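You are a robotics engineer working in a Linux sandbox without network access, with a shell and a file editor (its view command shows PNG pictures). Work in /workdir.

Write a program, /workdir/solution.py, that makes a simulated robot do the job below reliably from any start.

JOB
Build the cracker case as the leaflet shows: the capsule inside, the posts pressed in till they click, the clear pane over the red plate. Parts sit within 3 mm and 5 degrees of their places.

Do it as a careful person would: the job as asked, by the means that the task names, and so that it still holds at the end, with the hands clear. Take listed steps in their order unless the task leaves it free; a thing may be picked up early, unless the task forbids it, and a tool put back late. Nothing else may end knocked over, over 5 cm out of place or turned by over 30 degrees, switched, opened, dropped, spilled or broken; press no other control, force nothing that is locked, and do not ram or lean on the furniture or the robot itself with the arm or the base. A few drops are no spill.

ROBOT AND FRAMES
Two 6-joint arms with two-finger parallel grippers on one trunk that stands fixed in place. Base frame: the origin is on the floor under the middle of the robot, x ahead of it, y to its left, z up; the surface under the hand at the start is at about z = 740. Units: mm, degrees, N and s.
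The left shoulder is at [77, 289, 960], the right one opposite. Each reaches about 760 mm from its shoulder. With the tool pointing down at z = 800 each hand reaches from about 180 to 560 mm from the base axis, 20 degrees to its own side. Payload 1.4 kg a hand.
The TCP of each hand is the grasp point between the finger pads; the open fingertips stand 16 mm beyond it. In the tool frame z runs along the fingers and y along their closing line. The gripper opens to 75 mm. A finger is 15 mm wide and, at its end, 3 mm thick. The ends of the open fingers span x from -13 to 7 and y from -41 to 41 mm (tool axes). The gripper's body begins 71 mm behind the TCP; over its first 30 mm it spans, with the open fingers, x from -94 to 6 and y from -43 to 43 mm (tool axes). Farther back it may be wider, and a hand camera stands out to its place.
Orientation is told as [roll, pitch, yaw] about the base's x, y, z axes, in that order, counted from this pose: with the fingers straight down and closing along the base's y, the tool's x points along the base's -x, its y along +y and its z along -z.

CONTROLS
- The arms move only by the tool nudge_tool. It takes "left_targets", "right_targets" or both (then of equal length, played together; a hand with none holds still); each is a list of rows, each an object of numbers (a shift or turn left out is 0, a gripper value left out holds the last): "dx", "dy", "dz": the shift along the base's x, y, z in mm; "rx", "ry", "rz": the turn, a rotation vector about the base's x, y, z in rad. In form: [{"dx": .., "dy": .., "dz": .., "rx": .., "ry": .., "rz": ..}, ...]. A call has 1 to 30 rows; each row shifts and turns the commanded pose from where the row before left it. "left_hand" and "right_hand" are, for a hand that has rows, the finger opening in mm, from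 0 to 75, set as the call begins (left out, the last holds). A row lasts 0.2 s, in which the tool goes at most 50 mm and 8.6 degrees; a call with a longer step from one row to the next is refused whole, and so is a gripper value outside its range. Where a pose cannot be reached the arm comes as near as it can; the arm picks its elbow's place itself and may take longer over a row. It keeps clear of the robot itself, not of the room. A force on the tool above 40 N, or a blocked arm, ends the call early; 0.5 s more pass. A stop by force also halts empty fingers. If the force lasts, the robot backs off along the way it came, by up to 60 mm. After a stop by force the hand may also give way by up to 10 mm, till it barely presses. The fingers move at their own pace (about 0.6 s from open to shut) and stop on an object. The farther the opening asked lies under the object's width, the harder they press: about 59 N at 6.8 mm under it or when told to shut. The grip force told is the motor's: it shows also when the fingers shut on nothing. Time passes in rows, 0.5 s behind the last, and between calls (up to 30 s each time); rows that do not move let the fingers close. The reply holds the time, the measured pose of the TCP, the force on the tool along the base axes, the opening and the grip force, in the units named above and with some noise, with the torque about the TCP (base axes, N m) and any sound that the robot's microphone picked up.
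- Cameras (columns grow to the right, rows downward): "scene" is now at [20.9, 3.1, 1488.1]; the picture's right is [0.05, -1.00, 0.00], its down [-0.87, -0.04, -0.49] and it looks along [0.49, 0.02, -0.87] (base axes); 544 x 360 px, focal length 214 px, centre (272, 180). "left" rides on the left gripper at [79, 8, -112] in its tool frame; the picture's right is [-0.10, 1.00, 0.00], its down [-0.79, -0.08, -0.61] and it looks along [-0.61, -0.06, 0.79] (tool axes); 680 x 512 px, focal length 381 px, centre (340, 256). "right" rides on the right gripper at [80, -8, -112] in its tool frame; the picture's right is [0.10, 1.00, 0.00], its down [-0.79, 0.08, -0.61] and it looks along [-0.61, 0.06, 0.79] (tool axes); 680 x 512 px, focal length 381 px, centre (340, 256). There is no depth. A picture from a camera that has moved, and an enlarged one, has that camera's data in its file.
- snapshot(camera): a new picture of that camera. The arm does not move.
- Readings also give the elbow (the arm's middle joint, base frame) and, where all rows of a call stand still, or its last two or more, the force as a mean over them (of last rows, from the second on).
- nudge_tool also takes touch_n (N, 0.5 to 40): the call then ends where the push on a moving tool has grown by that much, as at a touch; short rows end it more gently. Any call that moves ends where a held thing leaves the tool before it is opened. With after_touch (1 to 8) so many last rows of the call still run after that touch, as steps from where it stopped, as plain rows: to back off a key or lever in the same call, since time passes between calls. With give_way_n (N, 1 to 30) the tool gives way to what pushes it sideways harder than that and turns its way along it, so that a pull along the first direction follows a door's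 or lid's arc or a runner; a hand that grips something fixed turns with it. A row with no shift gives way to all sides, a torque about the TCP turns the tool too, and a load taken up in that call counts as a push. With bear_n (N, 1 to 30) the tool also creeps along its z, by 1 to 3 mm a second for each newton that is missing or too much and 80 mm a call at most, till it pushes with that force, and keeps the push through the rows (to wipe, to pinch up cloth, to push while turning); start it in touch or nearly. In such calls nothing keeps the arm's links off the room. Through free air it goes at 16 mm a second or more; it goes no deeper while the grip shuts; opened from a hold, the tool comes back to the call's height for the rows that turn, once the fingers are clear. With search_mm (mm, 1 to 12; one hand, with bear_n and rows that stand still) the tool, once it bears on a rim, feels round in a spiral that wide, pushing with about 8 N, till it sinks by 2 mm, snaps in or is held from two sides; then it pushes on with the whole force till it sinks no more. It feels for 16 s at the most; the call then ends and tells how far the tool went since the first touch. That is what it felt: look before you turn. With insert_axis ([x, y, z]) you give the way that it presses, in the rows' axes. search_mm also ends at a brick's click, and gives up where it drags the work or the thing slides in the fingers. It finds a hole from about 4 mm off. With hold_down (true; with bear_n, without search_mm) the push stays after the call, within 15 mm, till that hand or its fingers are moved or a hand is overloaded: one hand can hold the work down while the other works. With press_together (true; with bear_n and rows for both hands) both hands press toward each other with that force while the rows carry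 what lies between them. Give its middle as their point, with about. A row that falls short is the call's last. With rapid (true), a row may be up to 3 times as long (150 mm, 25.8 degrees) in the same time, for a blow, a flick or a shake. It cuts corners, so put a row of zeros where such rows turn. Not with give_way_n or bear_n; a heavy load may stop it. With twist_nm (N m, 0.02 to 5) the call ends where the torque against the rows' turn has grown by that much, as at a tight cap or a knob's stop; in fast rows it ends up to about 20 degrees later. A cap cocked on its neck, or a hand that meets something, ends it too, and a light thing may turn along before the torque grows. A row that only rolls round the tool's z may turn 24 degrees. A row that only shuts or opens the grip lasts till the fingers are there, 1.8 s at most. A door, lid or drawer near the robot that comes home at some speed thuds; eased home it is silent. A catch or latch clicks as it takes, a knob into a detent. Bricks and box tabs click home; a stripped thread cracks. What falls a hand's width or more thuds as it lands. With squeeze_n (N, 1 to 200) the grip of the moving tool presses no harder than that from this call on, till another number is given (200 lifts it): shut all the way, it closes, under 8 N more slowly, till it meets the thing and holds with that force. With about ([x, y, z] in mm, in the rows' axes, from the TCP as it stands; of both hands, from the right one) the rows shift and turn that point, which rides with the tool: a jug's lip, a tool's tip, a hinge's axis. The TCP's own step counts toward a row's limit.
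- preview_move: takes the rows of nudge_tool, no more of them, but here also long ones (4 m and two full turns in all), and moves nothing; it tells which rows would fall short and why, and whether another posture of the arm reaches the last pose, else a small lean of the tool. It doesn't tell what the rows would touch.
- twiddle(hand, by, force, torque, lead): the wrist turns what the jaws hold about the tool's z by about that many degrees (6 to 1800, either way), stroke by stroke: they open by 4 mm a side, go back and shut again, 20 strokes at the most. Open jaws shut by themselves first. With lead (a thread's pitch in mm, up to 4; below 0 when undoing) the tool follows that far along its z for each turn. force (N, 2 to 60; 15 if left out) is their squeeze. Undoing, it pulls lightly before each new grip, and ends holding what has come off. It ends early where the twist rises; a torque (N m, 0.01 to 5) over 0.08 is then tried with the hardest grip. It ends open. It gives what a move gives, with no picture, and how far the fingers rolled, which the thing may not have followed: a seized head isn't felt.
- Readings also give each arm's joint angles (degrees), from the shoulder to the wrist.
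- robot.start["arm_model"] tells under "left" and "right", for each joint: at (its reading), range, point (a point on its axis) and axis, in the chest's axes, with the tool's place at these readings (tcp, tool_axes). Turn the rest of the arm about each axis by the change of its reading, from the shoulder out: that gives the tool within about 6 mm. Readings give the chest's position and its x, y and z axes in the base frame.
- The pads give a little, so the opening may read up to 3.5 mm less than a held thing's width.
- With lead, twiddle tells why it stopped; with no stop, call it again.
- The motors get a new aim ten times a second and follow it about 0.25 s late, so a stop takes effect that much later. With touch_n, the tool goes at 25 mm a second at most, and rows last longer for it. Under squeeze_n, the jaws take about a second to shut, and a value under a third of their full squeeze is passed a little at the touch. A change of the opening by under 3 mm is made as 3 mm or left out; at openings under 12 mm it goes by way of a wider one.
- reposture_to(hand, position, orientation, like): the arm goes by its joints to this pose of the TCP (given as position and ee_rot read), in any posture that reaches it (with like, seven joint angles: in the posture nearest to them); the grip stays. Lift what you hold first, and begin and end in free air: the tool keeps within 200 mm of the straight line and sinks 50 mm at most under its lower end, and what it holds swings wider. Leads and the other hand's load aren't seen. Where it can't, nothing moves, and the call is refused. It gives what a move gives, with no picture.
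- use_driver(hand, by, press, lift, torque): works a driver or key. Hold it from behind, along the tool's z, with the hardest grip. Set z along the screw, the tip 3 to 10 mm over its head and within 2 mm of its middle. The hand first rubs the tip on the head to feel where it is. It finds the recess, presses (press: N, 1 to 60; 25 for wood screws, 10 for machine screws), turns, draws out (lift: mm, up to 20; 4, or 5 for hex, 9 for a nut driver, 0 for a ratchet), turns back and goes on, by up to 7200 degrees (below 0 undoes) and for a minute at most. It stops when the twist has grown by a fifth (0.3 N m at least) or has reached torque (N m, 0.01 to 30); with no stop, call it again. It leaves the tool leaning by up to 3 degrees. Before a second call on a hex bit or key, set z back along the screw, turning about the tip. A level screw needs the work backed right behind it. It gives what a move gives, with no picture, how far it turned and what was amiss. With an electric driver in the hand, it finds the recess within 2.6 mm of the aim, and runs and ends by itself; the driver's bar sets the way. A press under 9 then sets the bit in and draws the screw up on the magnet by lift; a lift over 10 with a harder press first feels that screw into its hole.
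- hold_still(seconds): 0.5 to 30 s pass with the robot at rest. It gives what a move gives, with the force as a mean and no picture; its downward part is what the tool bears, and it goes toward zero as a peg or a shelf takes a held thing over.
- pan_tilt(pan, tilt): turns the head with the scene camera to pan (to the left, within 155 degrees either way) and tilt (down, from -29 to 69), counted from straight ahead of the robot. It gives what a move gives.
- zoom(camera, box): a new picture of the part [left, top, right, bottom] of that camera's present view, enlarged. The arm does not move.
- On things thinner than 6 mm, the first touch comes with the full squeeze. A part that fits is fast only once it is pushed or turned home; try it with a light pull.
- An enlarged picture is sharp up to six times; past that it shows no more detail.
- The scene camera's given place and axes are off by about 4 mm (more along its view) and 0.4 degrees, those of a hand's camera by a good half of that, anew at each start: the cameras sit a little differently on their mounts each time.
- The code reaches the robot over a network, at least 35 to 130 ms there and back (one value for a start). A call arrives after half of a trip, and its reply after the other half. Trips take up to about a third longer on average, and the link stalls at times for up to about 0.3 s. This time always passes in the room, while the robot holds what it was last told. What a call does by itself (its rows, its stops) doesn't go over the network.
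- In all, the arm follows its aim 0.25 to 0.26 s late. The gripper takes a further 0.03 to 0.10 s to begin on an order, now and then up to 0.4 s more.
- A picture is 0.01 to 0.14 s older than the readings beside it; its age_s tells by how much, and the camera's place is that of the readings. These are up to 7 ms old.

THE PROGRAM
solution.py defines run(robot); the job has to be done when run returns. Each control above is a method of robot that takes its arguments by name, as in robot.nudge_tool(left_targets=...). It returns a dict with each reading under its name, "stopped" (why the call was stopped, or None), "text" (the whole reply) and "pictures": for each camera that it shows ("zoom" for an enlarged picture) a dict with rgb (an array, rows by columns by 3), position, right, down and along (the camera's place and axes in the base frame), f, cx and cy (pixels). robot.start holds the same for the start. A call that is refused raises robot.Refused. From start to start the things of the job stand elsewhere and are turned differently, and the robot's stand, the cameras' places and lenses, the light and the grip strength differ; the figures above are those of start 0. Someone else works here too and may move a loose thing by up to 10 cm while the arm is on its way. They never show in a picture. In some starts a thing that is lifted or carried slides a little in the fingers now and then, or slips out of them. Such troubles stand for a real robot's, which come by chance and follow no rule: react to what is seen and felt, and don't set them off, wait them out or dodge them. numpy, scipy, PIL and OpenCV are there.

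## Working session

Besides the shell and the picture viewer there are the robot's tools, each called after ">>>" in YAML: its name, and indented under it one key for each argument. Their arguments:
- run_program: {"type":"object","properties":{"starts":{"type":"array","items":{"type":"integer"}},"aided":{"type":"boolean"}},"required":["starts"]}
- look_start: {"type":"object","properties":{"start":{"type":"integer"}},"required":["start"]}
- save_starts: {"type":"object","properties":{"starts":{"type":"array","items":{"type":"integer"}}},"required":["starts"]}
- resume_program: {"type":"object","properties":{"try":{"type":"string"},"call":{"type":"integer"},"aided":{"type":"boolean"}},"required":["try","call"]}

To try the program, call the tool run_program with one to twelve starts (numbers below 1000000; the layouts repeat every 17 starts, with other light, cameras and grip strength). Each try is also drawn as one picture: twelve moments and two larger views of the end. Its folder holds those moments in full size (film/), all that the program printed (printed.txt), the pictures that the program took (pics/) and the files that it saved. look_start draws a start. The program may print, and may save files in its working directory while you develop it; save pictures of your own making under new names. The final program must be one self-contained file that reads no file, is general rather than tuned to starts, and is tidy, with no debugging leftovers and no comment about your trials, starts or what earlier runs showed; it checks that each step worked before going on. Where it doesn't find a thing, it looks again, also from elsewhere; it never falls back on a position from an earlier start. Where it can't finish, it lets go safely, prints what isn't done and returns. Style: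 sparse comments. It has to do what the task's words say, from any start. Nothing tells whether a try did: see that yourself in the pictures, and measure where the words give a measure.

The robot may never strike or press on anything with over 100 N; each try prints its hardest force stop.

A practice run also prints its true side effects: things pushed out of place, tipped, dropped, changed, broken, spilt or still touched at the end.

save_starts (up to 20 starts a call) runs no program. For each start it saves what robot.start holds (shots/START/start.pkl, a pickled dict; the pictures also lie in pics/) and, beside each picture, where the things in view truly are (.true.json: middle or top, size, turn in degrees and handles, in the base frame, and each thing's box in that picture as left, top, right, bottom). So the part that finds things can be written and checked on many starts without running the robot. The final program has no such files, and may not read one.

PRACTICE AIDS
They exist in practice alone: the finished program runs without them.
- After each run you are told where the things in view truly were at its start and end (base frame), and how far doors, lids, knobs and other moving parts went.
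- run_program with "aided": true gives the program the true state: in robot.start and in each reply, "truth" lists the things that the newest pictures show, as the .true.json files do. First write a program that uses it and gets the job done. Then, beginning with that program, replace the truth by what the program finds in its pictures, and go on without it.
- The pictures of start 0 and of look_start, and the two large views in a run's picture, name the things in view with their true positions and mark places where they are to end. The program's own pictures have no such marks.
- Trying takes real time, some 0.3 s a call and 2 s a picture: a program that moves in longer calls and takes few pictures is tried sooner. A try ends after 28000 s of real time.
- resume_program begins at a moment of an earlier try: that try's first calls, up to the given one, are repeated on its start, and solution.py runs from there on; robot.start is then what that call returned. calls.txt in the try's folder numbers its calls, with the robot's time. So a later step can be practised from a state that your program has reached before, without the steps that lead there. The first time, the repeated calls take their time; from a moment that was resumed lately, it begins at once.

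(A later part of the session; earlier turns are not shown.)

```bash
cd /workdir; cat src/c_*.py src/d_*.py
```

```text
# ---------------------------------------------------------------- the arms

# Joints: swing, shoulder, elbow, wrist pitch, wrist roll, spin.
RANGE = np.array([(-120, 120), (-60, 116), (22, 172), (-87, 87), (-86, 86), (-117, 117)], float)
AXES = (2, 1, 1, 1, 0, 2)
TOOL = DOWN @ shift(44, 0, 166.3)
STIFFNESS = np.array([1.4, 1.4, 1.4, 0.175, 0.175, 0.175])  # N m a degree
FRICTION = np.array([0.2, 0.6, 0.4, 0.3, 0.25, 0.3])  # degrees of lag
ROW_KEYS = ('dx', 'dy', 'dz', 'rx', 'ry', 'rz')


def links(side, q):
    """The frames after each of the six joints, and the tool's."""
    q = np.moveaxis(np.asarray(q, float), -1, 0)
    steps = (shift(60, 300 * side, 960) @ turn('z', q[0]), shift(20) @ turn('y', q[1]),
             shift(z=264) @ turn('y', q[2] - 90), shift(245, 0, 60) @ turn('y', q[3] - 90),
             shift(z=-74) @ turn('x', q[4]), turn('z', q[5]), TOOL)
    return list(itertools.accumulate(steps, np.matmul))


def joints(side, T):
    """Joint angles for tool poses; out of reach, the elbow's falls below its range."""
    W = T @ inv(TOOL)
    x, y, z = W[..., 0, 3] - 60, W[..., 1, 3] - 300 * side, W[..., 2, 3] - 960
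    swing = np.arctan2(y, x)
    c, s = np.cos(swing)[..., None], np.sin(swing)[..., None]
    out, across = c * W[..., 0, :3] + s * W[..., 1, :3], c * W[..., 1, :3] - s * W[..., 0, :3]
    pitch = np.arctan2(out[..., 2], W[..., 2, 2])
    r, z = np.hypot(x, y) - 20 + 74 * np.sin(pitch), z + 74 * np.cos(pitch)
    upper, fore = 264.0, np.hypot(245, 60)
    cosine = (r * r + z * z - upper ** 2 - fore ** 2) / (2 * upper * fore)
    bend = np.arccos(np.clip(cosine, -1, 1)) - np.maximum(cosine - 1, 0)
    shoulder = np.arctan2(r, z) - np.arctan2(fore * np.sin(bend), upper + fore * np.cos(bend))
    elbow = bend + np.arctan2(60, 245)
    return np.degrees(np.stack([swing, shoulder, elbow, pitch + np.pi - shoulder - elbow,
                                -np.arcsin(np.clip(across[..., 2], -1, 1)),
                                np.arctan2(across[..., 0], across[..., 1])], -1))


def leeway(q):
    return np.minimum(q - RANGE[:, 0], RANGE[:, 1] - q).min(-1)


def moments(frames, point, force):
    """The torque about each joint (N m) of a force (N) at a point."""
    return np.array([F[:3, a] @ np.cross(point - F[:3, 3], force) for F, a in zip(frames, AXES)]) / 1000


def posture(side, q):
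    """The tool's motion for a degree of each joint, in its own axes, and the joints' load by the arm's weight."""
    frames = links(side, q)
    tool = frames[6]
    J = np.array([np.r_[np.radians(np.cross(F[:3, a], tool[:3, 3] - F[:3, 3])) @ tool[:3, :3], F[:3, a] @ tool[:3, :3]]
                  for F, a in zip(frames, AXES)]).T
    load = sum(moments(frames, point, (0, 0, -weight)) * (np.arange(6) < carriers) for point, weight, carriers in
               ((frames[2][:3, 3], 12, 2), (frames[3][:3, 3], 10, 3), (apply(tool, (-35, 0, -100)), 9, 6)))
    return J, load


def camera_pose(picture):
    T = shift(*picture['position'])
    T[:3, :3] = Rotation.from_matrix(np.array([picture[k] for k in ('right', 'down', 'along')]).T).as_matrix()
    return T


class Calibration:
    """How far the tool truly is from its reading: a Gaussian process over the joints' errors."""

    OFFSET = np.array([1.2, 1.2, 1.2, 1.5, 1.2, 1.2])
    SAG = np.array([0, 0.15, 0.25, 0.8, 0.8, 0.8])
    DRIFT = 0.3
    PLAY = np.array([0.15, 0.05, 0.05, 0.1, 0.1, 0.1])
    FIXED = np.array([1.5, 1.5, 2.0, 0.3, 0.3, 0.3])
    NOISE = np.array([0.4, 0.4, 0.4, 0.1, 0.1, 0.1])

    def __init__(self, side):
        self.side, self.samples, self.errors, self.noises = side, [], [], []

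    def kernel(self, A, B):
        (qa, Ja, la), (qb, Jb, lb) = (map(np.array, zip(*samples)) for samples in (A, B))
        near = np.exp(-0.5 * ((qa[:, None] - qb) ** 2).sum(-1) / 30 ** 2)[..., None]
        shared = self.OFFSET ** 2 + self.SAG ** 2 * la[:, None] * lb + self.DRIFT ** 2 * near
        K = np.einsum('aij,abj,bkj->aibk', Ja, shared, Jb) + np.diag(self.FIXED ** 2)[None, :, None]
        return K.reshape(6 * len(A), 6 * len(B))

    def jitter(self, J):
        return J * self.PLAY ** 2 @ J.T + np.diag(self.NOISE ** 2)

    def add(self, q, error, cov):
        J, load = posture(self.side, q)
        self.samples = self.samples[-59:] + [(q, J, load)]
        self.errors = self.errors[-59:] + [error]
        self.noises = self.noises[-59:] + [cov + self.jitter(J)]
        self.inverse = np.linalg.inv(self.kernel(self.samples, self.samples) + block_diag(*self.noises))

    def predict(self, q):
        sample = [(q, *posture(self.side, q))]
        error, cov = np.zeros(6), self.kernel(sample, sample) + self.jitter(sample[0][1])
        if self.samples:
            k = self.kernel(sample, self.samples)
            gain = k @ self.inverse
            error, cov = gain @ np.concatenate(self.errors), cov - gain @ k.T
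        return error, cov


class Arm:
    """One arm: its reading, the pose that it was told (aim), and where its hand truly is."""

    def __init__(self, name, robot):
        self.name, self.side, self.robot = name, 1 if name == 'left' else -1, robot
        self.calibration = Calibration(self.side)
        self.hand, self.held = Node(np.eye(4), name=name + ' hand'), None
        self.jaws = Node(np.eye(4), (0, 1.3, 0, 0.35, 0, 0.35), self.hand, name=name + ' jaws')
        self.anchor, self.rest = np.zeros(6), np.zeros(6)
        self.bias, self.snapped = np.zeros(6), False
        self.take(robot.start)
        self.aim, self.opening = self.read.copy(), self.width
        self.camera = Node(inv(self.read) @ camera_pose(robot.start['pictures'][name]), 0, self.hand)

    def take(self, reply):
        read = shift(*reply[self.name + '_position'])
        read[:3, :3] = Rotation.from_euler('xyz', reply[self.name + '_ee_rot'], degrees=True).as_matrix()
        self.reply, self.width = reply, float(reply[self.name + '_gripper_width'])
        self.force = np.array(reply[self.name + '_force'], float)
        self.hand.shape = hand_shape(round(self.width / 2) * 2, self.side)
        self.place(read @ DOWN)

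    def place(self, read):
        self.read, self.q = read, joints(self.side, read)
        self.hand.T = read @ self.error(self.q)
        self.hand.cov = 2 * self.calibration.predict(self.q)[1]

    def error(self, q):
        near = np.exp(-0.5 * ((q - self.anchor) ** 2).sum() / 20 ** 2)
        return exp6(self.calibration.predict(q)[0] + near * self.rest)

    def learn(self):
        """Takes the hand's pose, as a fit has left it, for the truth."""
        error = log6(inv(self.read) @ self.hand.T)
        self.calibration.add(self.q, error, self.hand.cov)
        self.anchor, self.rest = self.q, error - self.calibration.predict(self.q)[0]

    def reading_for(self, pose):
        """The joint readings at which the hand truly has this pose."""
        q = joints(self.side, pose)
        for _ in range(3):
            q = joints(self.side, pose @ inv(self.error(np.clip(q, *RANGE.T))))
        return q

    @property
    def load(self):
        """The held part's pose in the hand."""
        return self.jaws.T @ self.held.T

    @property
    def told(self):
        return joints(self.side, self.aim)

    @property
    def lag(self):
        return np.abs(self.told - self.q - self.bias).max()

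    def play(self, qs, opening=None, **options):
        """Tells the arm these joint angles, a row each."""
        if opening is not None:
            self.opening = options[self.name + '_hand'] = float(round(np.clip(opening, 0, 75), 1))
        poses = links(self.side, np.clip(qs, *RANGE.T))[6]
        rows, aim = [], self.aim
        for goal in poses:
            distance, angle = apart(aim, goal)
            for pose in between(aim, goal, int(max(distance / 45, angle / 8)) + 1):
                step = np.round(pose[:3, 3] - aim[:3, 3], 1)
                spin = np.round(Rotation.from_matrix(pose[:3, :3] @ aim[:3, :3].T).as_rotvec(), 3)
                aim = aim.copy()
                aim[:3, 3] += step
                aim[:3, :3] = Rotation.from_rotvec(spin).as_matrix() @ aim[:3, :3]
                rows.append((dict(zip(ROW_KEYS, map(float, np.r_[step, spin]))), aim))
        for k in range(0, len(rows), 30):
            batch, aims = zip(*rows[k:k + 30])
            self.take(self.robot.nudge_tool(**{self.name + '_targets': list(batch)}, **options))
            self.aim = aims[-1]
            self.snapped |= 'snap' in self.reply['text']
            reason = self.reply['stopped']
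            if reason:
                self.resync()
                raise Stopped('the %s arm was stopped: %s' % (self.name, reason))

    def resync(self):
        """Makes the aim known again after the robot has changed it by itself."""
        self.aim = self.read.copy()
        try:
            self.take(self.robot.reposture_to(hand=self.name, position=list(self.reply[self.name + '_position']),
                                              orientation=list(self.reply[self.name + '_ee_rot']),
                                              like=list(self.reply[self.name + '_joint angles'])))
        except self.robot.Refused:
            pass

    def sweep(self, path, pace=5.0, **options):
        """Follows a path of joint angles from the present aim, easing in and out."""
        path = np.vstack([self.told, path])
        length = np.r_[0, np.cumsum(np.abs(np.diff(path, axis=0) * (1, 1, 1, 0.8, 0.8, 0.7)).max(1) + 1e-6)]
        count = int(length[-1] / pace * 1.3) + 3
        t = np.arange(1, count + 1) / count
        s = length[-1] * (t - np.sin(2 * np.pi * t) / (4 * np.pi))
        self.play(np.array([np.interp(s, length, column) for column in path.T]).T, **options)
        if self.lag > 1.8:
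            say('RESYNC', self.name, self.told - self.q, self.bias)
            self.resync()

    def grip(self, opening, rows=4, **options):
        self.play([self.told] * rows, opening, **options)

    def lead(self, motion):
        """How far the aim has to lie beyond the joints for them to make this motion against their friction."""
        share = np.clip(np.abs(motion) / 0.3 - 0.25, 0, 1)
        now = np.clip(self.told - self.q - self.bias, -FRICTION, FRICTION)
        return self.bias + share * FRICTION * np.sign(motion) + (1 - share) * now

    def note_lag(self, motion, weight):
        """Learns the joints' sag from a move through free air."""
        if self.lag > 4.5:
            say('HELD UP', self.name, self.told - self.q, self.bias, self.force)
            self.resync()
            raise Stopped('the %s arm is held up' % self.name)
        self.bias += weight * (np.abs(motion) > 0.9) * np.clip(self.told - self.q - self.lead(motion), -0.8, 0.8)

    def push(self, q, point, force, torque=(0, 0, 0)):
        """The lead of the aim that makes the hand bear on a point with a force (N) and a torque (N m)."""
        frames = links(self.side, q)
        return (moments(frames, point, force) + [F[:3, a] @ torque for F, a in zip(frames, AXES)]) / STIFFNESS

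    def path_to(self, pose, step):
        goal = links(self.side, self.reading_for(pose))[6]
        distance, angle = apart(self.read, goal)
        return joints(self.side, between(self.read, goal, int(max(distance, angle * 4) / step) + 2))

    def line(self, pose, step=6.0, free=True, **options):
        """Moves the hand straight to a pose, in rows of that many mm."""
        path, start = self.path_to(pose, step), self.q
        self.play(path + self.lead(path[-1] - start), **options)
        if free:
            self.note_lag(self.q - start, 0.3)

    def settle(self, pose, near=1.5, tries=2):
        """Corrects the aim till the hand is that near a pose."""
        for _ in range(tries):
            distance, angle = apart(self.hand.pose, pose)
            if distance < near and angle < near * 0.6:
                break
            self.line(pose)

    def approach(self, pose):
        """Backs off and comes down to a pose, each joint always from the same side, so that friction and play repeat."""
        goal = self.reading_for(pose)
        down = goal - joints(self.side, raised(links(self.side, goal)[6], 10))
        way = np.where(down > -0.2, 1, -1)
        back = goal - down - way * np.maximum(1.0 - down * way, 0)
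        count = int(np.abs(back - self.q).max() / 2) + 2
        start = np.linspace(self.told, back + self.bias - FRICTION * way, count + 1)[1:]
        path = goal - down * np.array([1, 0.6, 0.25, 0, 0])[:, None] + self.lead(way)
        self.play(np.vstack([start, path]))
        self.note_lag(way, 0.7)


# ---------------------------------------------------------------- finding things on the table

class Chart:
    """A view of the whole table, as maps of its paints on level planes."""

    CELL = 3.0
    X, Y = np.arange(60, 960, CELL), np.arange(-640, 680, CELL)

    def __init__(self, view):
        self.view, self.maps = view, {}
        middle = view.project(spots(range(320, 660, 8), range(-300, 300, 8), TABLE))
        column, row = middle[view.inside(middle)].astype(int).T
        self.shades = view.shades - np.median(view.shades[row, column], axis=0)

    def level(self, image, z):
        pixels = self.view.project(spots(self.X, self.Y, z)).reshape(len(self.X), len(self.Y), 2)
        return cv2.remap(image, pixels.astype(np.float32), None, cv2.INTER_LINEAR)

    def map(self, paint, z):
        if (paint, z) not in self.maps:
            off = (((self.shades - COLOURS[paint]) / SPREADS[paint]) ** 2).sum(-1)
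            self.maps[paint, z] = self.level((1 / (1 + off ** 2)).astype(np.float32), z)
        return self.maps[paint, z]

    def marks(self, base, bodies, known):
        """The bodies' marks in the frame of base; if its pose is known, only those that show from here."""
        marks = []
        for body in bodies:
            for points, paint, weight in body.shape.marks:
                share = weight / len(points)
                if known:
                    depth, shown, _ = self.view.cast(self.view.project(apply(body.pose, points)), bodies)
                    points = points[(np.isfinite(depth) & (shown == PAINT[paint])) == (weight > 0)]
                marks.append((apply(inv(base.pose) @ body.pose, points), paint, share))
        return marks

    def search(self, base, bodies, known):
        """Up to four poses of base in which the marks of the bodies that go with it match, each with its score."""
        marks = self.marks(base, bodies, known)
        full = sum(weight * len(points) for points, _, weight in marks if weight > 0) + 1e-6
        pad, z = 45, base.at[2]
        X, Y = self.X[pad:-pad], self.Y[pad:-pad]
        away = known * (np.hypot(X[:, None] - base.at[0], Y - base.at[1]) > 200)
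        peaks = []
        for yaw in range(0, 360, 5):
            score = np.zeros((len(X), len(Y)), np.float32)
            for points, paint, weight in marks:
                for x, y, height in apply(turn('z', yaw), points):
                    i, j = (pad + int(np.clip(round(v / self.CELL), -pad, pad)) for v in (x, y))
                    score += np.float32(weight / full) * self.map(paint, round(z + height))[i:i + len(X), j:j + len(Y)]
            score = cv2.blur(score, (2, 2)) - 9 * away - known * abs(wrap(yaw - yaw_of(base.pose))) / 900
            for _ in range(2):
                i, j = np.unravel_index(score.argmax(), score.shape)
                peaks.append((float(score[i, j]), flat(X[i] - self.CELL / 2, Y[j] - self.CELL / 2, z, yaw)))
                score[max(i - 8, 0):i + 9, max(j - 8, 0):j + 9] = -9
        best = []
        for score, pose in sorted(peaks, key=lambda peak: -peak[0]):
            if all(score > rival - 0.25 and not np.less(apart(pose, other), (25, 40)).all() for rival, other in best):
                best.append((score, pose))
        return best[:4]

    def front_edge(self):
        """The x of the table's near edge."""
        middle = np.abs(self.Y + 100) < 220
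        wood = np.median(self.map('wood', TABLE)[:, middle], axis=1)
        light = np.median(self.level(self.shades[..., 0].copy(), TABLE)[:, middle], axis=1)
        rows = np.flatnonzero((self.X > 150) & (self.X < 400))
        steps = [(light[i:i + 2].mean() - light[i - 2:i].mean()) * wood[i:i + 10].mean() for i in rows]
        return self.X[rows[np.argmax(steps)]]

    def papers(self):
        """Boxes (pose, half sizes) round the leaflets that stand at the back and the card that lies flat."""
        white = cv2.morphologyEx((self.map('white', TABLE) > 0.3).astype(np.uint8), cv2.MORPH_OPEN, np.ones((3, 3)))
        white = cv2.morphologyEx(white, cv2.MORPH_CLOSE, np.ones((5, 5)))
        white = cv2.morphologyEx(white, cv2.MORPH_OPEN, np.ones((5, 5)))
        count, labels = cv2.connectedComponents(white)
        boxes = []
        for k in range(1, count):
            i, j = np.nonzero(labels == k)
            x, y = self.X[i], self.Y[j]
            if len(i) < 1200 or np.median(x) < 250:
                continue
            if np.median(x) < 620:
                boxes.append((shift((x.min() + x.max()) / 2, (y.min() + y.max()) / 2, TABLE), (np.ptp(x) / 2, np.ptp(y) / 2, 2)))
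                continue
            feet = np.array([(x[j == c].min(), self.Y[c]) for c in np.unique(j)])
            before = self.map('wood', TABLE)[[i[j == c].min() - 6 for c in np.unique(j)], np.unique(j)]
            if np.mean(before > 0.4) < 0.5:
                continue
            yaw = max(range(-20, 21), key=lambda a: np.histogram(feet @ turn('z', a)[:2, 0], np.arange(300, 1100, 6))[0].max())
            along, across = (feet @ turn('z', yaw)[:2, :2]).T
            counts, bins = np.histogram(along, np.arange(300, 1100, 6))
            foot = bins[counts.argmax()]
            across = across[np.abs(along - foot) < 60]
            pose = turn('z', yaw) @ shift(foot, (across.min() + across.max()) / 2, TABLE) @ turn('y', 8) @ shift(100)
            boxes.append((pose, (100, np.ptp(across) / 2 + 10, 280)))
        return boxes
```

```bash
cd /workdir; cat src/e_*.py
```

```text
# ---------------------------------------------------------------- planning

BODY = [(shift(-20, 0, 846), (180, 400, 47)), (shift(-120, 0, 1200), (100, 80, 330)), (shift(-30, 0, 1480), (90, 70, 100))]
TABLE_TOP = shift(500, 0, TABLE - 200), (2000, 2000, 200)


@functools.cache
def hand_balls(opening, side):
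    """Balls (x, y, z, radius) that fill a gripper, in its tool frame."""
    balls = [(x, s * (opening / 2 + r), z, r) for s in (-1, 1) for z, r, back, count in
             ((14.5, 1.5, -8, 3), (5, 2.5, -17, 4), (-5, 3.3, -26, 4), (-14, 4, -33, 5), (-28, 9, -43, 4), (-44, 14, -54, 3))
             for x in np.linspace(back, 7 - r, count)]
    balls += [(x, y, -70, 21) for x in (-74, -43, -12) for y in (-32, 0, 32)]
    balls += [(-44, 0, -110, 36), (-44, 0, -166, 42), (20, 8 * side, -123, 12), (50, 8 * side, -123, 12), (86, 8 * side, -121, 21)]
    return np.array(balls, float)


@functools.cache
def outline(shape):
    """Balls without size along the edges of a shape's bounds."""
    points = []
    for low, high in shape.bounds:
        corners = np.array(list(itertools.product(*zip(low, high))))
        for a, b in itertools.combinations(corners, 2):
            if (a != b).sum() == 1:
                points += list(np.linspace(a, b, int(np.abs(a - b).max() / 16) + 2))
    points = np.array(points)
    points = points[np.unique(np.round(points / 6), axis=0, return_index=True)[1]]
    return np.c_[points, np.zeros(len(points))]


def carried(T, balls):
    points = apply(T, balls[:, :3])
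    return np.concatenate([points, np.broadcast_to(balls[:, 3:], points.shape[:-1] + (1,))], -1)


def arm_balls(side, q, opening, load=()):
    """Balls that fill an arm; load lists (pose in the hand, shape) of what it holds."""
    frames = links(side, q)
    upper = np.array([(0, 0, z, 48) for z in (130, 200, 264)], float)
    fore = np.array([(x, 0, 60, 46) for x in (10, 70, 130, 190, 245)], float)
    return np.concatenate([carried(frames[1], upper), carried(frames[2], fore), carried(frames[6], hand_balls(opening, side))]
                          + [carried(frames[6] @ T, outline(shape)) for T, shape in load], -2)


class Obstacles:
    """Boxes, given as (pose, half sizes), and balls."""

    def __init__(self, boxes, balls=()):
        self.boxes = [(inv(T).astype(np.float32), np.float32(half)) for T, half in boxes]
        self.balls = np.array([b for b in balls if b[3] > 8 or b[3] < 2], np.float32).reshape(-1, 4)

    def clearance(self, balls, enough=40.0):
        """The least gap of each set of balls (..., n, 4)."""
        points, radii = balls[..., :3].reshape(-1, 3).astype(np.float32), balls[..., 3].ravel()
        gap = np.full(len(points), enough)
        for T, half in self.boxes:
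            centre, extent = -T[:3, 3] @ T[:3, :3], half @ np.abs(T[:3, :3]) + enough
            near = np.flatnonzero(points[:, 2] - radii < centre[2] + extent[2])
            near = near[(np.abs(points[near, :2] - centre[:2]) < extent[:2] + radii[near, None]).all(1)]
            d = np.abs(points[near] @ T[:3, :3].T + T[:3, 3]) - half
            d = np.linalg.norm(np.maximum(d, 0), axis=1) + np.minimum(d.max(1), 0)
            gap[near] = np.minimum(gap[near], d - radii[near])
        if len(self.balls):
            low, high = self.balls[:, :3].min(0) - 150, self.balls[:, :3].max(0) + 150
            near = np.flatnonzero(((points > low) & (points < high)).all(1))
            d = (cdist(points[near], self.balls[:, :3]) - self.balls[:, 3]).min(1, initial=1e3) - radii[near]
            gap[near] = np.minimum(gap[near], d - 15)
        return gap.reshape(balls.shape[:-1]).min(-1)


def boxes_of(body, pose=None):
    pose = body.pose if pose is None else pose
    return [(pose @ shift(*(low + high) / 2), (high - low) / 2) for low, high in body.shape.bounds]


def strain(q):
    """Grows toward the joints' limits, and is infinite near and past them."""
    room = np.minimum(q - RANGE[:, 0], RANGE[:, 1] - q)
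    return np.where(room.min(-1) > 4, 3 * np.exp(-np.maximum(room, 0) / 9).sum(-1), np.inf)


def crowding(gap, least=2.0):
    return np.where(gap > least, 3 * np.exp(-np.maximum(gap, 0) / 7), np.inf)


def find_route(start, goal, clearance):
    """Joint angles to pass on the way from start to goal, with as much room as can be had."""
    rng = np.random.default_rng(1)
    ends = clearance(np.array([start, goal]))

    def judge(vias):
        path = np.concatenate([np.broadcast_to(start, (len(vias), 1, 6)), vias, np.broadcast_to(goal, (len(vias), 1, 6))], 1)
        steps = np.diff(path, axis=1)
        q = (path[:, :-1, None] + steps[:, :, None] * np.linspace(0, 1, count)[:, None]).reshape(len(vias), -1, 6)
        to_ends = np.abs(q[:, :, None] - (start, goal)).max(-1)
        wanted = np.minimum((np.minimum(ends, 28) + 1.2 * to_ends).min(-1), 28)
        gap = clearance(q)
        short = np.maximum(wanted - gap, 0)
        safe = (gap > np.minimum(0.6 * wanted, wanted - 2)).all(1)
        return np.linalg.norm(steps, axis=2).sum(1) + (short ** 2).mean(1) * 6 + short.max(1) * 6 + 300 * ~safe, short.max(1), safe

    count = int(np.abs(goal - start).max() / 8) + 6
    best = np.linspace(start, goal, 5)[None, 1:-1]
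    cost, short, safe = (a[0] for a in judge(best))
    for attempt, spread in enumerate((0, 14, 10, 7, 5, 3, 2) * 4):
        if short < 3 or (safe and attempt and attempt % 7 == 0):
            break
        if spread:
            tries = best + rng.normal(size=(24, 3, 6)) * spread * (rng.random((24, 3, 1)) < 0.6) * rng.random((24, 1, 1))
        else:
            shares = np.sort(rng.random((48, 3, 1)), 1)
            shares[:24, 0], shares[12:36, 2] = 0, 1
            back, fold = rng.random((48, 1, 1)) * 45 * rng.uniform(0.5, 1, (48, 3, 1)), rng.uniform(-0.4, 1.1, (48, 1, 1))
            tries = start + shares * (goal - start) + back * (np.array([0, -1, 0, 1, 0, 0]) + fold * (0, 0, 1, -1, 0, 0))
            tries += rng.normal(size=tries.shape) * attempt * 0.7
        tries = np.clip(tries, RANGE[:, 0] + 2, RANGE[:, 1] - 2)
        costs, shorts, safes = judge(tries)
        k = costs.argmin()
        if costs[k] < cost:
            best, cost, short, safe = tries[k:k + 1], costs[k], shorts[k], safes[k]
    if not safe:
        raise Failed('there is no free way for the arm')
    return np.vstack([best[0], goal])


class Kind:
    """How a kind of part is taken and put in.

    grasps are tool poses in the part's frame, each with its cost; turns are the yaws that leave the
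    part the same; lift frees it from where it stands; entry is the height over its place at which it is
    lined up; play is how loosely it sits there.
    """

    def __init__(self, grasps, costs, turns, width, opening, lift, entry, play):
        self.grasps, self.costs, self.turns = grasps, costs, turn('z', np.array(turns, float))
        self.width, self.opening, self.lift, self.entry, self.play = width, opening, lift, entry, play


def kinds():
    quarters = range(0, 360, 90)
    yaw, tilt = grid(range(0, 360, 20), range(0, 60, 10))
    capsule = Kind(shift(z=29) @ pointing(yaw, tilt), (tilt / 35) ** 2, range(0, 360, 20), 41, 66, 36, 17,
                   (0.8, 0.8, 0.8, 0.5, 0.5, 0.1))
    yaw, tilt = grid(quarters, range(-4, 50, 8))
    post = Kind(shift(z=POST_HEIGHT - 12) @ pointing(yaw, tilt), ((tilt - 12) / 20) ** 2, quarters, 20, 44, 44, TENON + 10,
                (0.4, 0.4, 0.3, 0.3, 0.3, 1))
    yaw, tilt, x = grid((0, 180), range(-24, 60, 8), (0, -14, -28))
    pane = Kind(turn('z', yaw) @ shift(x, 0, PANE - 13) @ pointing(0, tilt), (tilt / 30) ** 2 + (x / 25) ** 2,
                (0, 180), 3, 24, 42, POST_HEIGHT + 10, (0.6, 0.3, 0.8, 0.2, 0.2, 0.2))
    yaw, tilt, x, y = grid(quarters, range(0, 50, 10), (0, -20), (-68, 68))
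    frame = Kind(turn('z', yaw) @ shift(x, y, 23) @ pointing(0, tilt), (tilt / 30) ** 2 + (x / 25) ** 2, quarters, 36, 62, 36, 20,
                 (1.5, 1.5, 0.8, 0.5, 0.5, 1))
    yaw, tilt = grid(range(0, 360, 15), range(0, 64, 8))
    lid = Kind(shift(z=32) @ pointing(yaw, tilt), (tilt / 35) ** 2, quarters, 26, 54, 38, 16, (1.2, 1.2, 0.8, 0.5, 0.5, 1))
    return {CAPSULE: capsule, POST: post, BLUE_PANE: pane, CLEAR_PANE: pane, FRAME: frame, LID: lid}


KINDS = kinds()
CAPSULE_PLACE = shift()
POST_PLACES = [flat(0, 0, 0, yaw) @ shift(SOCKET, SOCKET) for yaw in range(0, 360, 90)]
PANE_PLACES = [flat(0, 0, 0, yaw) @ shift(0, -SOCKET) for yaw in range(0, 360, 90)]
FRAME_PLACE = shift(z=POST_HEIGHT - SKIRT)
LID_PLACE = raised(FRAME_PLACE, 20 - PLUG)


def taking_costs(side, kind, pose):
    """The strain of each grasp on a part at this pose (..., 4, 4)."""
    tool = pose[..., None, :, :] @ kind.grasps
    return kind.costs + 0.5 * (strain(joints(side, tool)) + strain(joints(side, raised(tool, kind.lift))))


def putting_costs(side, kind, place, grasps):
    """The strain of each turn and grasp for a place (..., 4, 4)."""
    tool = (place[..., None, :, :] @ kind.turns)[..., None, :, :] @ grasps
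    return 0.5 * strain(joints(side, tool)) + strain(joints(side, raised(tool, kind.entry + 12)))


def ring_grasps():
    yaw, tilt = grid(range(0, 360, 15), range(0, 32, 8))
    return shift(z=5 * np.sin(np.radians(tilt))) @ pointing(yaw, tilt) @ shift(-2, 0, -16), (tilt / 14) ** 2


def slides(shape, start, goals, obstacles):
    """The least gap that a shape keeps while it slides from start to each goal, beyond its first moves."""
    balls = outline(shape)
    balls = balls[balls[:, 2] == balls[:, 2].min()] + (0, 0, 1, 0)
    step = inv(start) @ goals
    yaws = np.degrees(np.arctan2(step[:, 1, 0], step[:, 0, 0]))
    gaps = [obstacles.clearance(carried(start @ flat(step[:, 0, 3] * t, step[:, 1, 3] * t, 0, yaws * t), balls))
            for t in np.linspace(0, 1, 7)]
    return np.min(gaps[1:], 0), gaps[-1], gaps[0]


def tall(boxes):
    return Obstacles([(T, (*half[:2], half[2] + 60)) for T, half in boxes])


def rack_place(rack, panes, boxes, edge):
    """Where the pane holder is best drawn to, a little nearer, so that an arm reaches all its panes."""
    pull, yaw = grid(np.linspace(-38, 38, 9), np.linspace(-20, 20, 9))
    goals = rack.pose @ flat(0, pull, 0, yaw)
    cost = 1.2 * (np.abs(pull) + np.abs(yaw) > 0) + np.abs(pull) / 60 + np.abs(yaw) / 20
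    for pane in panes:
        best = np.min([taking_costs(side, KINDS[pane.shape], goals @ pane.T).min(-1) for side in (1, -1)], 0)
        cost += np.minimum(best, 30) + np.clip(best - 1.5, 0, 30)
    on_way, _, now = slides(rack.shape, rack.pose, goals, tall(boxes))
    return goals[np.argmin(cost + 100 * ((on_way < np.minimum(now, 8)) | (goals[:, 0, 3] < edge + 110)))]


def work_place(plinth, jobs, boxes, edge):
    """Where the plinth is best slid to. jobs lists (kind, poses of its parts, places on the plinth)."""
    start = plinth.pose
    x, y, yaw = grid(np.arange(edge + 85, 600, 14), start[1, 3] + np.arange(-196, 197, 14), range(-45, 46, 9))
    goals = np.concatenate([start[None], flat(x, y, start[2, 3], yaw_of(start) + yaw)])
    cost = np.r_[0, 1.5 + np.hypot(x - start[0, 3], y - start[1, 3]) / 150 + np.abs(yaw) / 60]
    keep = (apply(goals, square(78, 0, 1))[..., 0].min(1) > edge) | (cost == 0)
    keep &= tall(boxes).clearance(carried(goals, np.array([(0, 0, 0, 90.0)]))) > 0
    keep[0] = True
    goals, cost = goals[keep], cost[keep]
    on_way, there, now = slides(plinth.shape, start, goals, tall(boxes))
    keep = ((on_way > np.minimum(now - 1, 7)) & (there > 7)) | (cost == 0)
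    goals, cost = goals[keep], (cost + crowding(there + 4, -99))[keep]
    grasps, tilts = ring_grasps()
    slide = np.min([(tilts + strain(joints(side, raised(start @ grasps, 30))) + strain(joints(side, goals[:, None] @ grasps))).min(1)
                    for side in (1, -1)], 0)
    cost[1:] += 0.5 * slide[1:]
    for kind, poses, places in jobs:
        pairs = np.full((len(goals), len(poses), len(places)), 30.0)
        for side in (1, -1):
            taking = np.array([taking_costs(side, kind, pose) for pose in poses])
            use = np.argsort(taking.min(0))[:60]
            use = use[np.isfinite(taking.min(0)[use])]
            for k, place in enumerate(places if len(use) else ()):
                putting = putting_costs(side, kind, goals @ place, kind.grasps[use]).min(1)
                pairs[:, :, k] = np.minimum(pairs[:, :, k], (putting[:, None] + taking[:, use]).min(-1))
        pairs += np.maximum(pairs - 3, 0)
        cost += np.min([pairs[:, range(len(poses)), order].sum(1) for order in itertools.permutations(range(len(places)))], 0)
    return goals[cost.argmin()]
```

```bash
cd /workdir; cat src/f_*.py src/z_dev.py
```

```text
# ---------------------------------------------------------------- looking and moving

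STANDING = (0.4, 0.4, 0.1, 0.03, 0.03, 0.15)
PUSHED = (2.5, 2.5, 0.1, 0.05, 0.05, 1.2)
SLID = (1.2, 0, 1.2, 0, 1.2, 0)
FOUND = (6, 6, 0.3, 0.05, 0.05, 3.5)


class Bench:
    """The table, the things on it, and the ways to look at them and move about them."""

    def __init__(self, robot):
        self.robot = robot
        self.arms = Arm('left', robot), Arm('right', robot)
        self.lenses = {name: dict(picture) for name, picture in robot.start['pictures'].items()}
        self.head, self.edge = Node(np.eye(4)), 0.0
        self.fixtures = BODY + [(shift(500, 0, TABLE), (300, 600, 160))]
        self.plinth = Node(shift(z=TABLE + PLINTH_HEIGHT), shape=PLINTH, name='the plinth')
        self.capsule, self.frame, self.lid, self.holder, self.rack = (
            Node(shift(z=TABLE), shape=shape, name=name) for shape, name in
            ((CAPSULE, 'the capsule'), (FRAME, 'the top frame'), (LID, 'the lid'), (POST_HOLDER, 'the post holder'),
             (PANE_HOLDER, 'the pane holder')))
        self.posts = [Node(shift(x, 0, 22), (0.3, 0.3, 0.3, 0.5, 0.5, 1.5), self.holder, POST, 'a post') for x in POST_SLOTS]
        self.panes = [Node(shift(0, y, 10), (1.5, 0.4, 0.2, 1, 0.05, 0.4), self.rack, shape, name) for y, (shape, name) in
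                      zip(PANE_SLOTS, [(BLUE_PANE, 'a blue pane'), (CLEAR_PANE, 'the clear pane')] + [(BLUE_PANE, 'a blue pane')] * 2)]
        self.things = []

    def other(self, arm):
        return self.arms[arm is self.arms[0]]

    def group(self, base):
        return [thing for thing in self.things if base in thing.chain()]

    @property
    def bases(self):
        return [thing for thing in self.things if thing.parent is None]

    @property
    def standing(self):
        return [thing for thing in self.things if thing.chain()[-1] in self.bases]

    # -- looking

    def picture(self, arm=None, points=None, margin=12):
        """A picture from a hand's camera or the head's, enlarged on the points."""
        name, camera = (arm.name, arm.camera) if arm else ('scene', self.head)
        lens, picture = View(self.lenses[name], camera), None
        if points is not None:
            pixels = np.clip(lens.project(points), 0, lens.size)
            half = lens.size / 2 * max(((np.ptp(pixels, axis=0) + 2 * margin) / lens.size).max(), 1 / 6)
            if half[0] < 0.42 * lens.size[0]:
                middle = np.clip((pixels.min(0) + pixels.max(0)) / 2, half, lens.size - half)
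                window = [int(v) for v in np.r_[middle - half, middle + half]]
                picture = self.robot.zoom(camera=name, box=window)['pictures']['zoom']
        if picture is None:
            picture = self.robot.snapshot(camera=name)['pictures'][name]
        if arm:
            arm.place(camera_pose(picture) @ inv(arm.camera.T))
        return View(picture, camera)

    def match(self, views, arms, search, slack):
        """Fits the hands and all things to the views, after the things in search are loosened by slack."""
        for base in self.bases:
            base.loosen(STANDING)
        for thing in self.things:
            if thing.parent:
                thing.loosen((0.08, 0.05))
        for thing in search:
            if thing.parent:
                thing.loosen(np.multiply(SLID, slack), inv(thing.T))
            else:
                thing.loosen(np.multiply(PUSHED, slack))
        self.head.loosen((0.1, 0.01))
        rough = [([view], self.standing, view.camera.parent) for view in views if view.camera.parent]
        rough += [(views, self.group(thing), thing) for thing in search]
        rough += [([view for view in views if view.camera is arm.camera], [arm.held], arm.jaws) for arm in arms if arm.held]
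        nodes = self.things + [arm.hand for arm in arms] + [arm.jaws for arm in arms if arm.held]
        nodes += [self.head] * any(view.camera is self.head for view in views)
        return fit(views, self.things, self.things + [arm.hand for arm in self.arms], nodes, rough)

    def look(self, subjects, cameras, points=None, search=(), least=0.45):
        """Measures the subjects with these cameras (arms, or None for the head's); keeps nothing if they don't match."""
        views = [self.picture(arm, points) for arm in cameras]
        arms = [arm for arm in self.arms if arm.held or arm in cameras]
        nodes = self.things + [node for arm in self.arms for node in (arm.hand, arm.jaws)] + [self.head]

        def state():
            return [(node.T, node.cov) for node in nodes]

        def restore(saved):
            for node, (T, cov) in zip(nodes, saved):
                node.T, node.cov = T, cov

        before, outcomes = state(), []
        for slack in (1, 3.5)[:1 + bool(search)]:
            restore(before)
            match = self.match(views, arms, search, slack)
            shares = [match.share(thing) for thing in subjects]
            outcomes.append((sum(shares) - 0.01 * slack, shares, match, state()))
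            if min(shares) > 0.76:
                break
        _, shares, match, after = max(outcomes, key=lambda outcome: outcome[0])
        if min(shares) < least:
            restore(before)
            raise Failed(subjects[np.argmin(shares)].name + ' is not seen where it was')
        restore(after)
        for arm in arms:
            if match.share(camera=arm.camera) > 0.4 or arm.held in subjects:
                arm.learn()
        return match

    def corners(self, things):
        return np.vstack([apply(thing.pose, outline(thing.shape)[:, :3]) for thing in things])

    def locate(self, base, chart, known):
        """Moves a thing to where its colours and edges match the chart best; tells whether that is good."""
        group, outcomes = self.group(base), []
        scene = self.things if known else group
        for score, pose in [(0.6, base.pose)] * known + chart.search(base, group, known):
            base.put(pose, FOUND)
            match = fit([chart.view], group, scene, [base], [([chart.view], group, base)])
            outcomes.append((score + 2 * match.share(base), score, match.share(base), base.T))
        say('locate', base.name, np.array([o[1:3] for o in outcomes]).ravel() * 10)
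        _, score, share, pose = max(outcomes, key=lambda outcome: outcome[0])
        base.put(pose, FOUND)
        return min(score, share) > 0.28 and score + share > 0.95

    def survey(self):
        """Finds all that stands on the table with the head's camera, from another angle if need be."""
        for arm in self.arms:
            self.park(arm)
        known = bool(self.edge)
        self.things = self.things or [self.plinth, self.capsule, self.frame, self.lid, self.holder, self.rack] + self.posts + self.panes
        bases = [base for base in self.bases if any(thing.shape.marks for thing in self.group(base))]
        poses, missing = {base: base.T for base in bases}, bases
        for pan, tilt in ((0, 56), (12, 50), (-12, 62)):
            self.robot.pan_tilt(pan=pan, tilt=tilt)
            self.lenses['scene'] = self.robot.snapshot(camera='scene')['pictures']['scene']
            self.head.put(camera_pose(self.lenses['scene']), (4, 0.4))
            chart = Chart(self.picture(None, box((170, 900), (-470, 470), (TABLE, TABLE + 20))))
            missing = [base for base in missing if not self.locate(base, chart, known)]
            for base in missing:
                base.T = poses[base]
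            if not missing:
                break
        else:
            raise Failed(missing[0].name + ' is not found')
        if not known:
            self.edge, self.fixtures = chart.front_edge(), BODY + [TABLE_TOP] + chart.papers()
        bases.sort(key=lambda base: base.at[1])
        batches = [bases[k:k + 2] for k in range(0, len(bases), 2)]
        views = [self.picture(None, self.corners([t for base in batch for t in self.group(base)]), 5) for batch in batches]
        rough = [([view], self.group(base), base) for view, batch in zip(views, batches) for base in batch]
        fit(views, self.things, self.things + [arm.hand for arm in self.arms], self.things + [self.head], rough)
        for base in bases:
            base.loosen((0.7, 0.7, 0.2, 0.05, 0.05, 0.3))

    # -- moving

    def boxes(self, *but):
        return [b for thing in self.standing if thing not in but for b in boxes_of(thing)]

    def balls(self, arm, q, opening=None):
        load = [(arm.load, arm.held.shape)] if arm.held else []
        return arm_balls(arm.side, q, round(arm.width if opening is None else opening), load)

    def obstacles(self, arm, *but):
        other = self.other(arm)
        return Obstacles(self.fixtures + self.boxes(*but), self.balls(other, joints(other.side, other.hand.pose)))

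    def travel(self, arm, pose, opening=None):
        """Takes the hand round all obstacles to a pose."""
        obstacles = self.obstacles(arm)
        start, goal = joints(arm.side, arm.hand.pose), joints(arm.side, pose)
        if leeway(goal) < -3:
            raise Failed('a place is out of reach')
        wide = max(arm.width, opening or 0)
        route = find_route(start, goal, lambda q: obstacles.clearance(self.balls(arm, q, wide)))
        arm.sweep([arm.reading_for(T) for T in links(arm.side, route)[6]], 5.0 if arm.held else 6.5, opening=opening)

    def park(self, arm):
        q = np.array([50 * arm.side, -8, 100, 80, 0, 0.0])
        if np.abs(arm.q - q).max() > 10:
            self.travel(arm, links(arm.side, q)[6])

    def watch(self, worker, pose, working):
        """The cameras for a task at a pose: the worker's, and the other arm's, brought to look along the pose's y.

        working lists poses of the worker's hand to keep clear of. If the other arm can't, the head's camera stands in.
        """
        arm = self.other(worker)
        yaw, tilt, distance = grid(range(0, 360, 15), (26, 38, 50), (230, 280, 340))
        tools = pointing(yaw, tilt)
        sight = apply(tools, [(-0.31, 0, 0.95)])[:, 0]
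        tools[:, :3, 3] = pose[:3, 3] - sight * distance[:, None] - apply(tools, [arm.camera.T[:3, 3]])[:, 0]
        q = joints(arm.side, tools)
        busy = self.balls(worker, joints(worker.side, np.array(working))).reshape(-1, 4)
        room = Obstacles(self.fixtures + self.boxes(), busy).clearance(self.balls(arm, q), 70.0)
        cost = strain(q) + crowding(room - 25) + 3 * (sight @ pose[:3, 0]) ** 2 + distance / 200 + np.abs(q - arm.q).max(1) / 150
        say('watch', cost.min(), yaw[cost.argmin()], tilt[cost.argmin()], distance[cost.argmin()], room[cost.argmin()])
        if not np.isfinite(cost.min()):
            return [worker, None]
        self.travel(arm, tools[cost.argmin()])
        return [worker, arm]

    def ways(self, part, places):
        """For each place: the cost, arm, grasp and turned place that move a part there with least strain and most room."""
        kind, best = KINDS[part.shape], [(np.inf, None, None, None)] * len(places)
        around_part = Obstacles(self.fixtures + self.boxes(part))
        for arm in self.arms:
            def room(tool, opening):
                return crowding(around_part.clearance(arm_balls(arm.side, joints(arm.side, tool), opening)))
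            taking = taking_costs(arm.side, kind, part.pose)
            use = np.flatnonzero(np.isfinite(taking))
            if not len(use):
                continue
            taking = taking[use] + room(part.pose @ kind.grasps[use], kind.opening)
            for n, place in enumerate(places):
                cost = taking + putting_costs(arm.side, kind, self.plinth.pose @ place, kind.grasps[use])
                turns, grasps = np.unravel_index(np.argsort(cost, axis=None)[:60], cost.shape)
                turned, grasps, cost = place @ kind.turns[turns], kind.grasps[use][grasps], cost[turns, grasps]
                cost = cost + room(self.plinth.pose @ turned @ grasps, kind.width + 12)
                k = cost.argmin()
                if cost[k] < best[n][0]:
                    best[n] = cost[k], arm, grasps[k], turned[k]
        return best

    def choose(self, parts, places):
        """The part to move next, with its arm, grasp and place, so that the others can follow."""
        ways = [self.ways(part, places) for part in parts]
        costs = np.minimum([[way[0] for way in row] for row in ways], 40)
        order = min(itertools.permutations(range(len(places))), key=lambda order: costs[range(len(parts)), order].sum())
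        k = costs[range(len(parts)), order].argmin()
        say('choose', costs.ravel(), order, k)
        if not np.isfinite(ways[k][order[k]][0]):
            raise Failed(parts[k].name + ' is out of reach')
        return parts[k], *ways[k][order[k]][1:]


# ================================================================ DEV ONLY
import pickle, time, os
np.set_printoptions(precision=1, suppress=True, linewidth=220)
LOG = []; T0 = time.time()
COUNT = dict(calls=0, fits=0)
def dev_overlay(match, view):
    im = np.clip(view.rgb[:, :, ::-1] * 1.2, 0, 255).astype(np.uint8)
    for e, f in zip(match.groups, match.found):
        if e.view is view:
            for u, ok, kn in zip(view.project(apply(e.body.pose, e.points)), f, e.known):
                c = ((0, 255, 0) if kn else (255, 255, 0)) if ok > .5 else ((0, 0, 255) if kn else (255, 0, 255))
                cv2.circle(im, tuple(np.round(u * 16).astype(int).tolist()), 16, c, -1, cv2.LINE_AA, 4)
    return im
def say(*a):
    with open('log.txt', 'a') as f:
        print('[%d]' % COUNT['calls'], *a, file=f)
_fit = fit
def fit(views, bodies, scene, nodes, rough=(), reach=7):
    before = [n.T.copy() for n in nodes]; t = time.time()
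    m = _fit(views, bodies, scene, nodes, rough, reach)
    k = COUNT['fits'] = COUNT['fits'] + 1
    os.makedirs('fits', exist_ok=True)
    for i, v in enumerate(views):
        cv2.imwrite('fits/%03d_%d.jpg' % (k, i), dev_overlay(m, v), [1, 88])
    s = ''
    for n, T in zip(nodes, before):
        d, a = apart(T, n.T)
        if n.shape is not None and 'hand' not in n.name and 'jaws' not in n.name and m.tally(n)[1] > 8 and (n in SUBJ or m.weakest(n) < .35): s += ' %s:%.2f/%.2f' % (n.name[-9:].split()[-1][:4], m.share(n), m.weakest(n))
        if (d > 1 or a > .7) and (n in SUBJ or 'hand' in n.name or d > 4): s += ' <%s %.1fmm %.1fd>' % (n.name[-9:], d, a)
    say('fit', k, '%.1fs' % (time.time() - t), s)
    return m
_learn = Arm.learn
def learn(self):
    LOG.append(('learn', self.name, self.q, log6(inv(self.read) @ self.hand.T), self.hand.cov, self.held and self.held.name)); _learn(self)
Arm.learn = learn
class Spy:
    def __init__(s, robot): s.__dict__['r'] = robot
    def __getattr__(s, k):
        f = getattr(s.r, k)
        if k in ('start', 'Refused'): return f
        def call(**kw):
            COUNT['calls'] += 1
            r = f(**kw)
            extra = [l for l in r['text'].split('\n') if l and l.split(':')[0] not in r] if k not in ('zoom', 'snapshot') else []
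            extra = [l for l in extra if 'snap' not in l]
            if r.get('stopped') or extra: say('  *', k, r.get('stopped'), extra)
            return r
        return call
_play = Arm.play
def play(self, qs, opening=None, **o):
    q0, t0 = self.q, self.told
    _play(self, qs, opening, **o)
    LOG.append(('play', self.name, q0, t0, self.told, self.q, np.r_[self.force, self.reply[self.name + '_ft_torque']], self.held and self.held.name, o, True, COUNT['calls']))
Arm.play = play
SHAPES = dict(PLINTH=PLINTH, POST=POST, BLUE_PANE=BLUE_PANE, CLEAR_PANE=CLEAR_PANE, CAPSULE=CAPSULE, FRAME=FRAME, LID=LID, POST_HOLDER=POST_HOLDER, PANE_HOLDER=PANE_HOLDER)
def checkpoint(job, name):
    class P(pickle.Pickler):
        def persistent_id(s, o):
            if isinstance(o, Spy): return 'robot'
            if isinstance(o, type) and o.__name__ in ('Job', 'Bench', 'Arm', 'Node', 'Calibration', 'Lag'): return 'class:' + o.__name__
            if isinstance(o, Shape): return next((k for k, v in SHAPES.items() if v is o), 'none')
    with open('ck_%d_%s.pkl' % (COUNT['calls'], name), 'wb') as f: P(f, 2).dump((job, COUNT))
    pickle.dump(LOG, open('log.pkl', 'wb'))
    say('== checkpoint', name, 'sim %.0f' % max(a.reply['time_s'] for a in job.arms), 'real %.0f' % (time.time() - T0))
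def restore(robot, path):
    class U(pickle.Unpickler):
        def persistent_load(s, k):
            return robot if k == 'robot' else globals()[k[6:]] if k.startswith('class:') else SHAPES.get(k)
    job, c = U(open(path, 'rb')).load(); COUNT.update(c)
    for t in job.things: t.shape = t.shape or {'the clear pane': CLEAR_PANE}[t.name]
    for a in job.arms: a.hand.shape = hand_shape(round(a.width / 2) * 2, a.side)
    return job

SUBJ = []
_look = Bench.look
def look(self, subjects, *a, **k):
    SUBJ[:] = subjects
    return _look(self, subjects, *a, **k)
Bench.look = look
def resumed(robot, table):
    """table: list of checkpoint paths; picks the one whose folder's calls.txt time matches"""
    t = robot.start['time_s']
    for p in table:
        n = int(p.split('ck_')[1].split('_')[0])
        line = [l.split() for l in open('/workdir/runs/' + p.split('/')[0] + '/calls.txt') if l.split()[0] == str(n)][0]
        if len(table) == 1 or abs(float(line[1]) - t) < 2 + t * .01:
            j = restore(robot, '/workdir/runs/' + p)
            for a in j.arms:
                for k, v in dict(bias=np.zeros(6), jaws=Node(np.eye(4), (0, 1.3, 0, 0.35, 0, 0.35), a.hand, name='jaws')).items(): a.__dict__.setdefault(k, v)
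            return j
    raise RuntimeError('no checkpoint for %s' % t)
```

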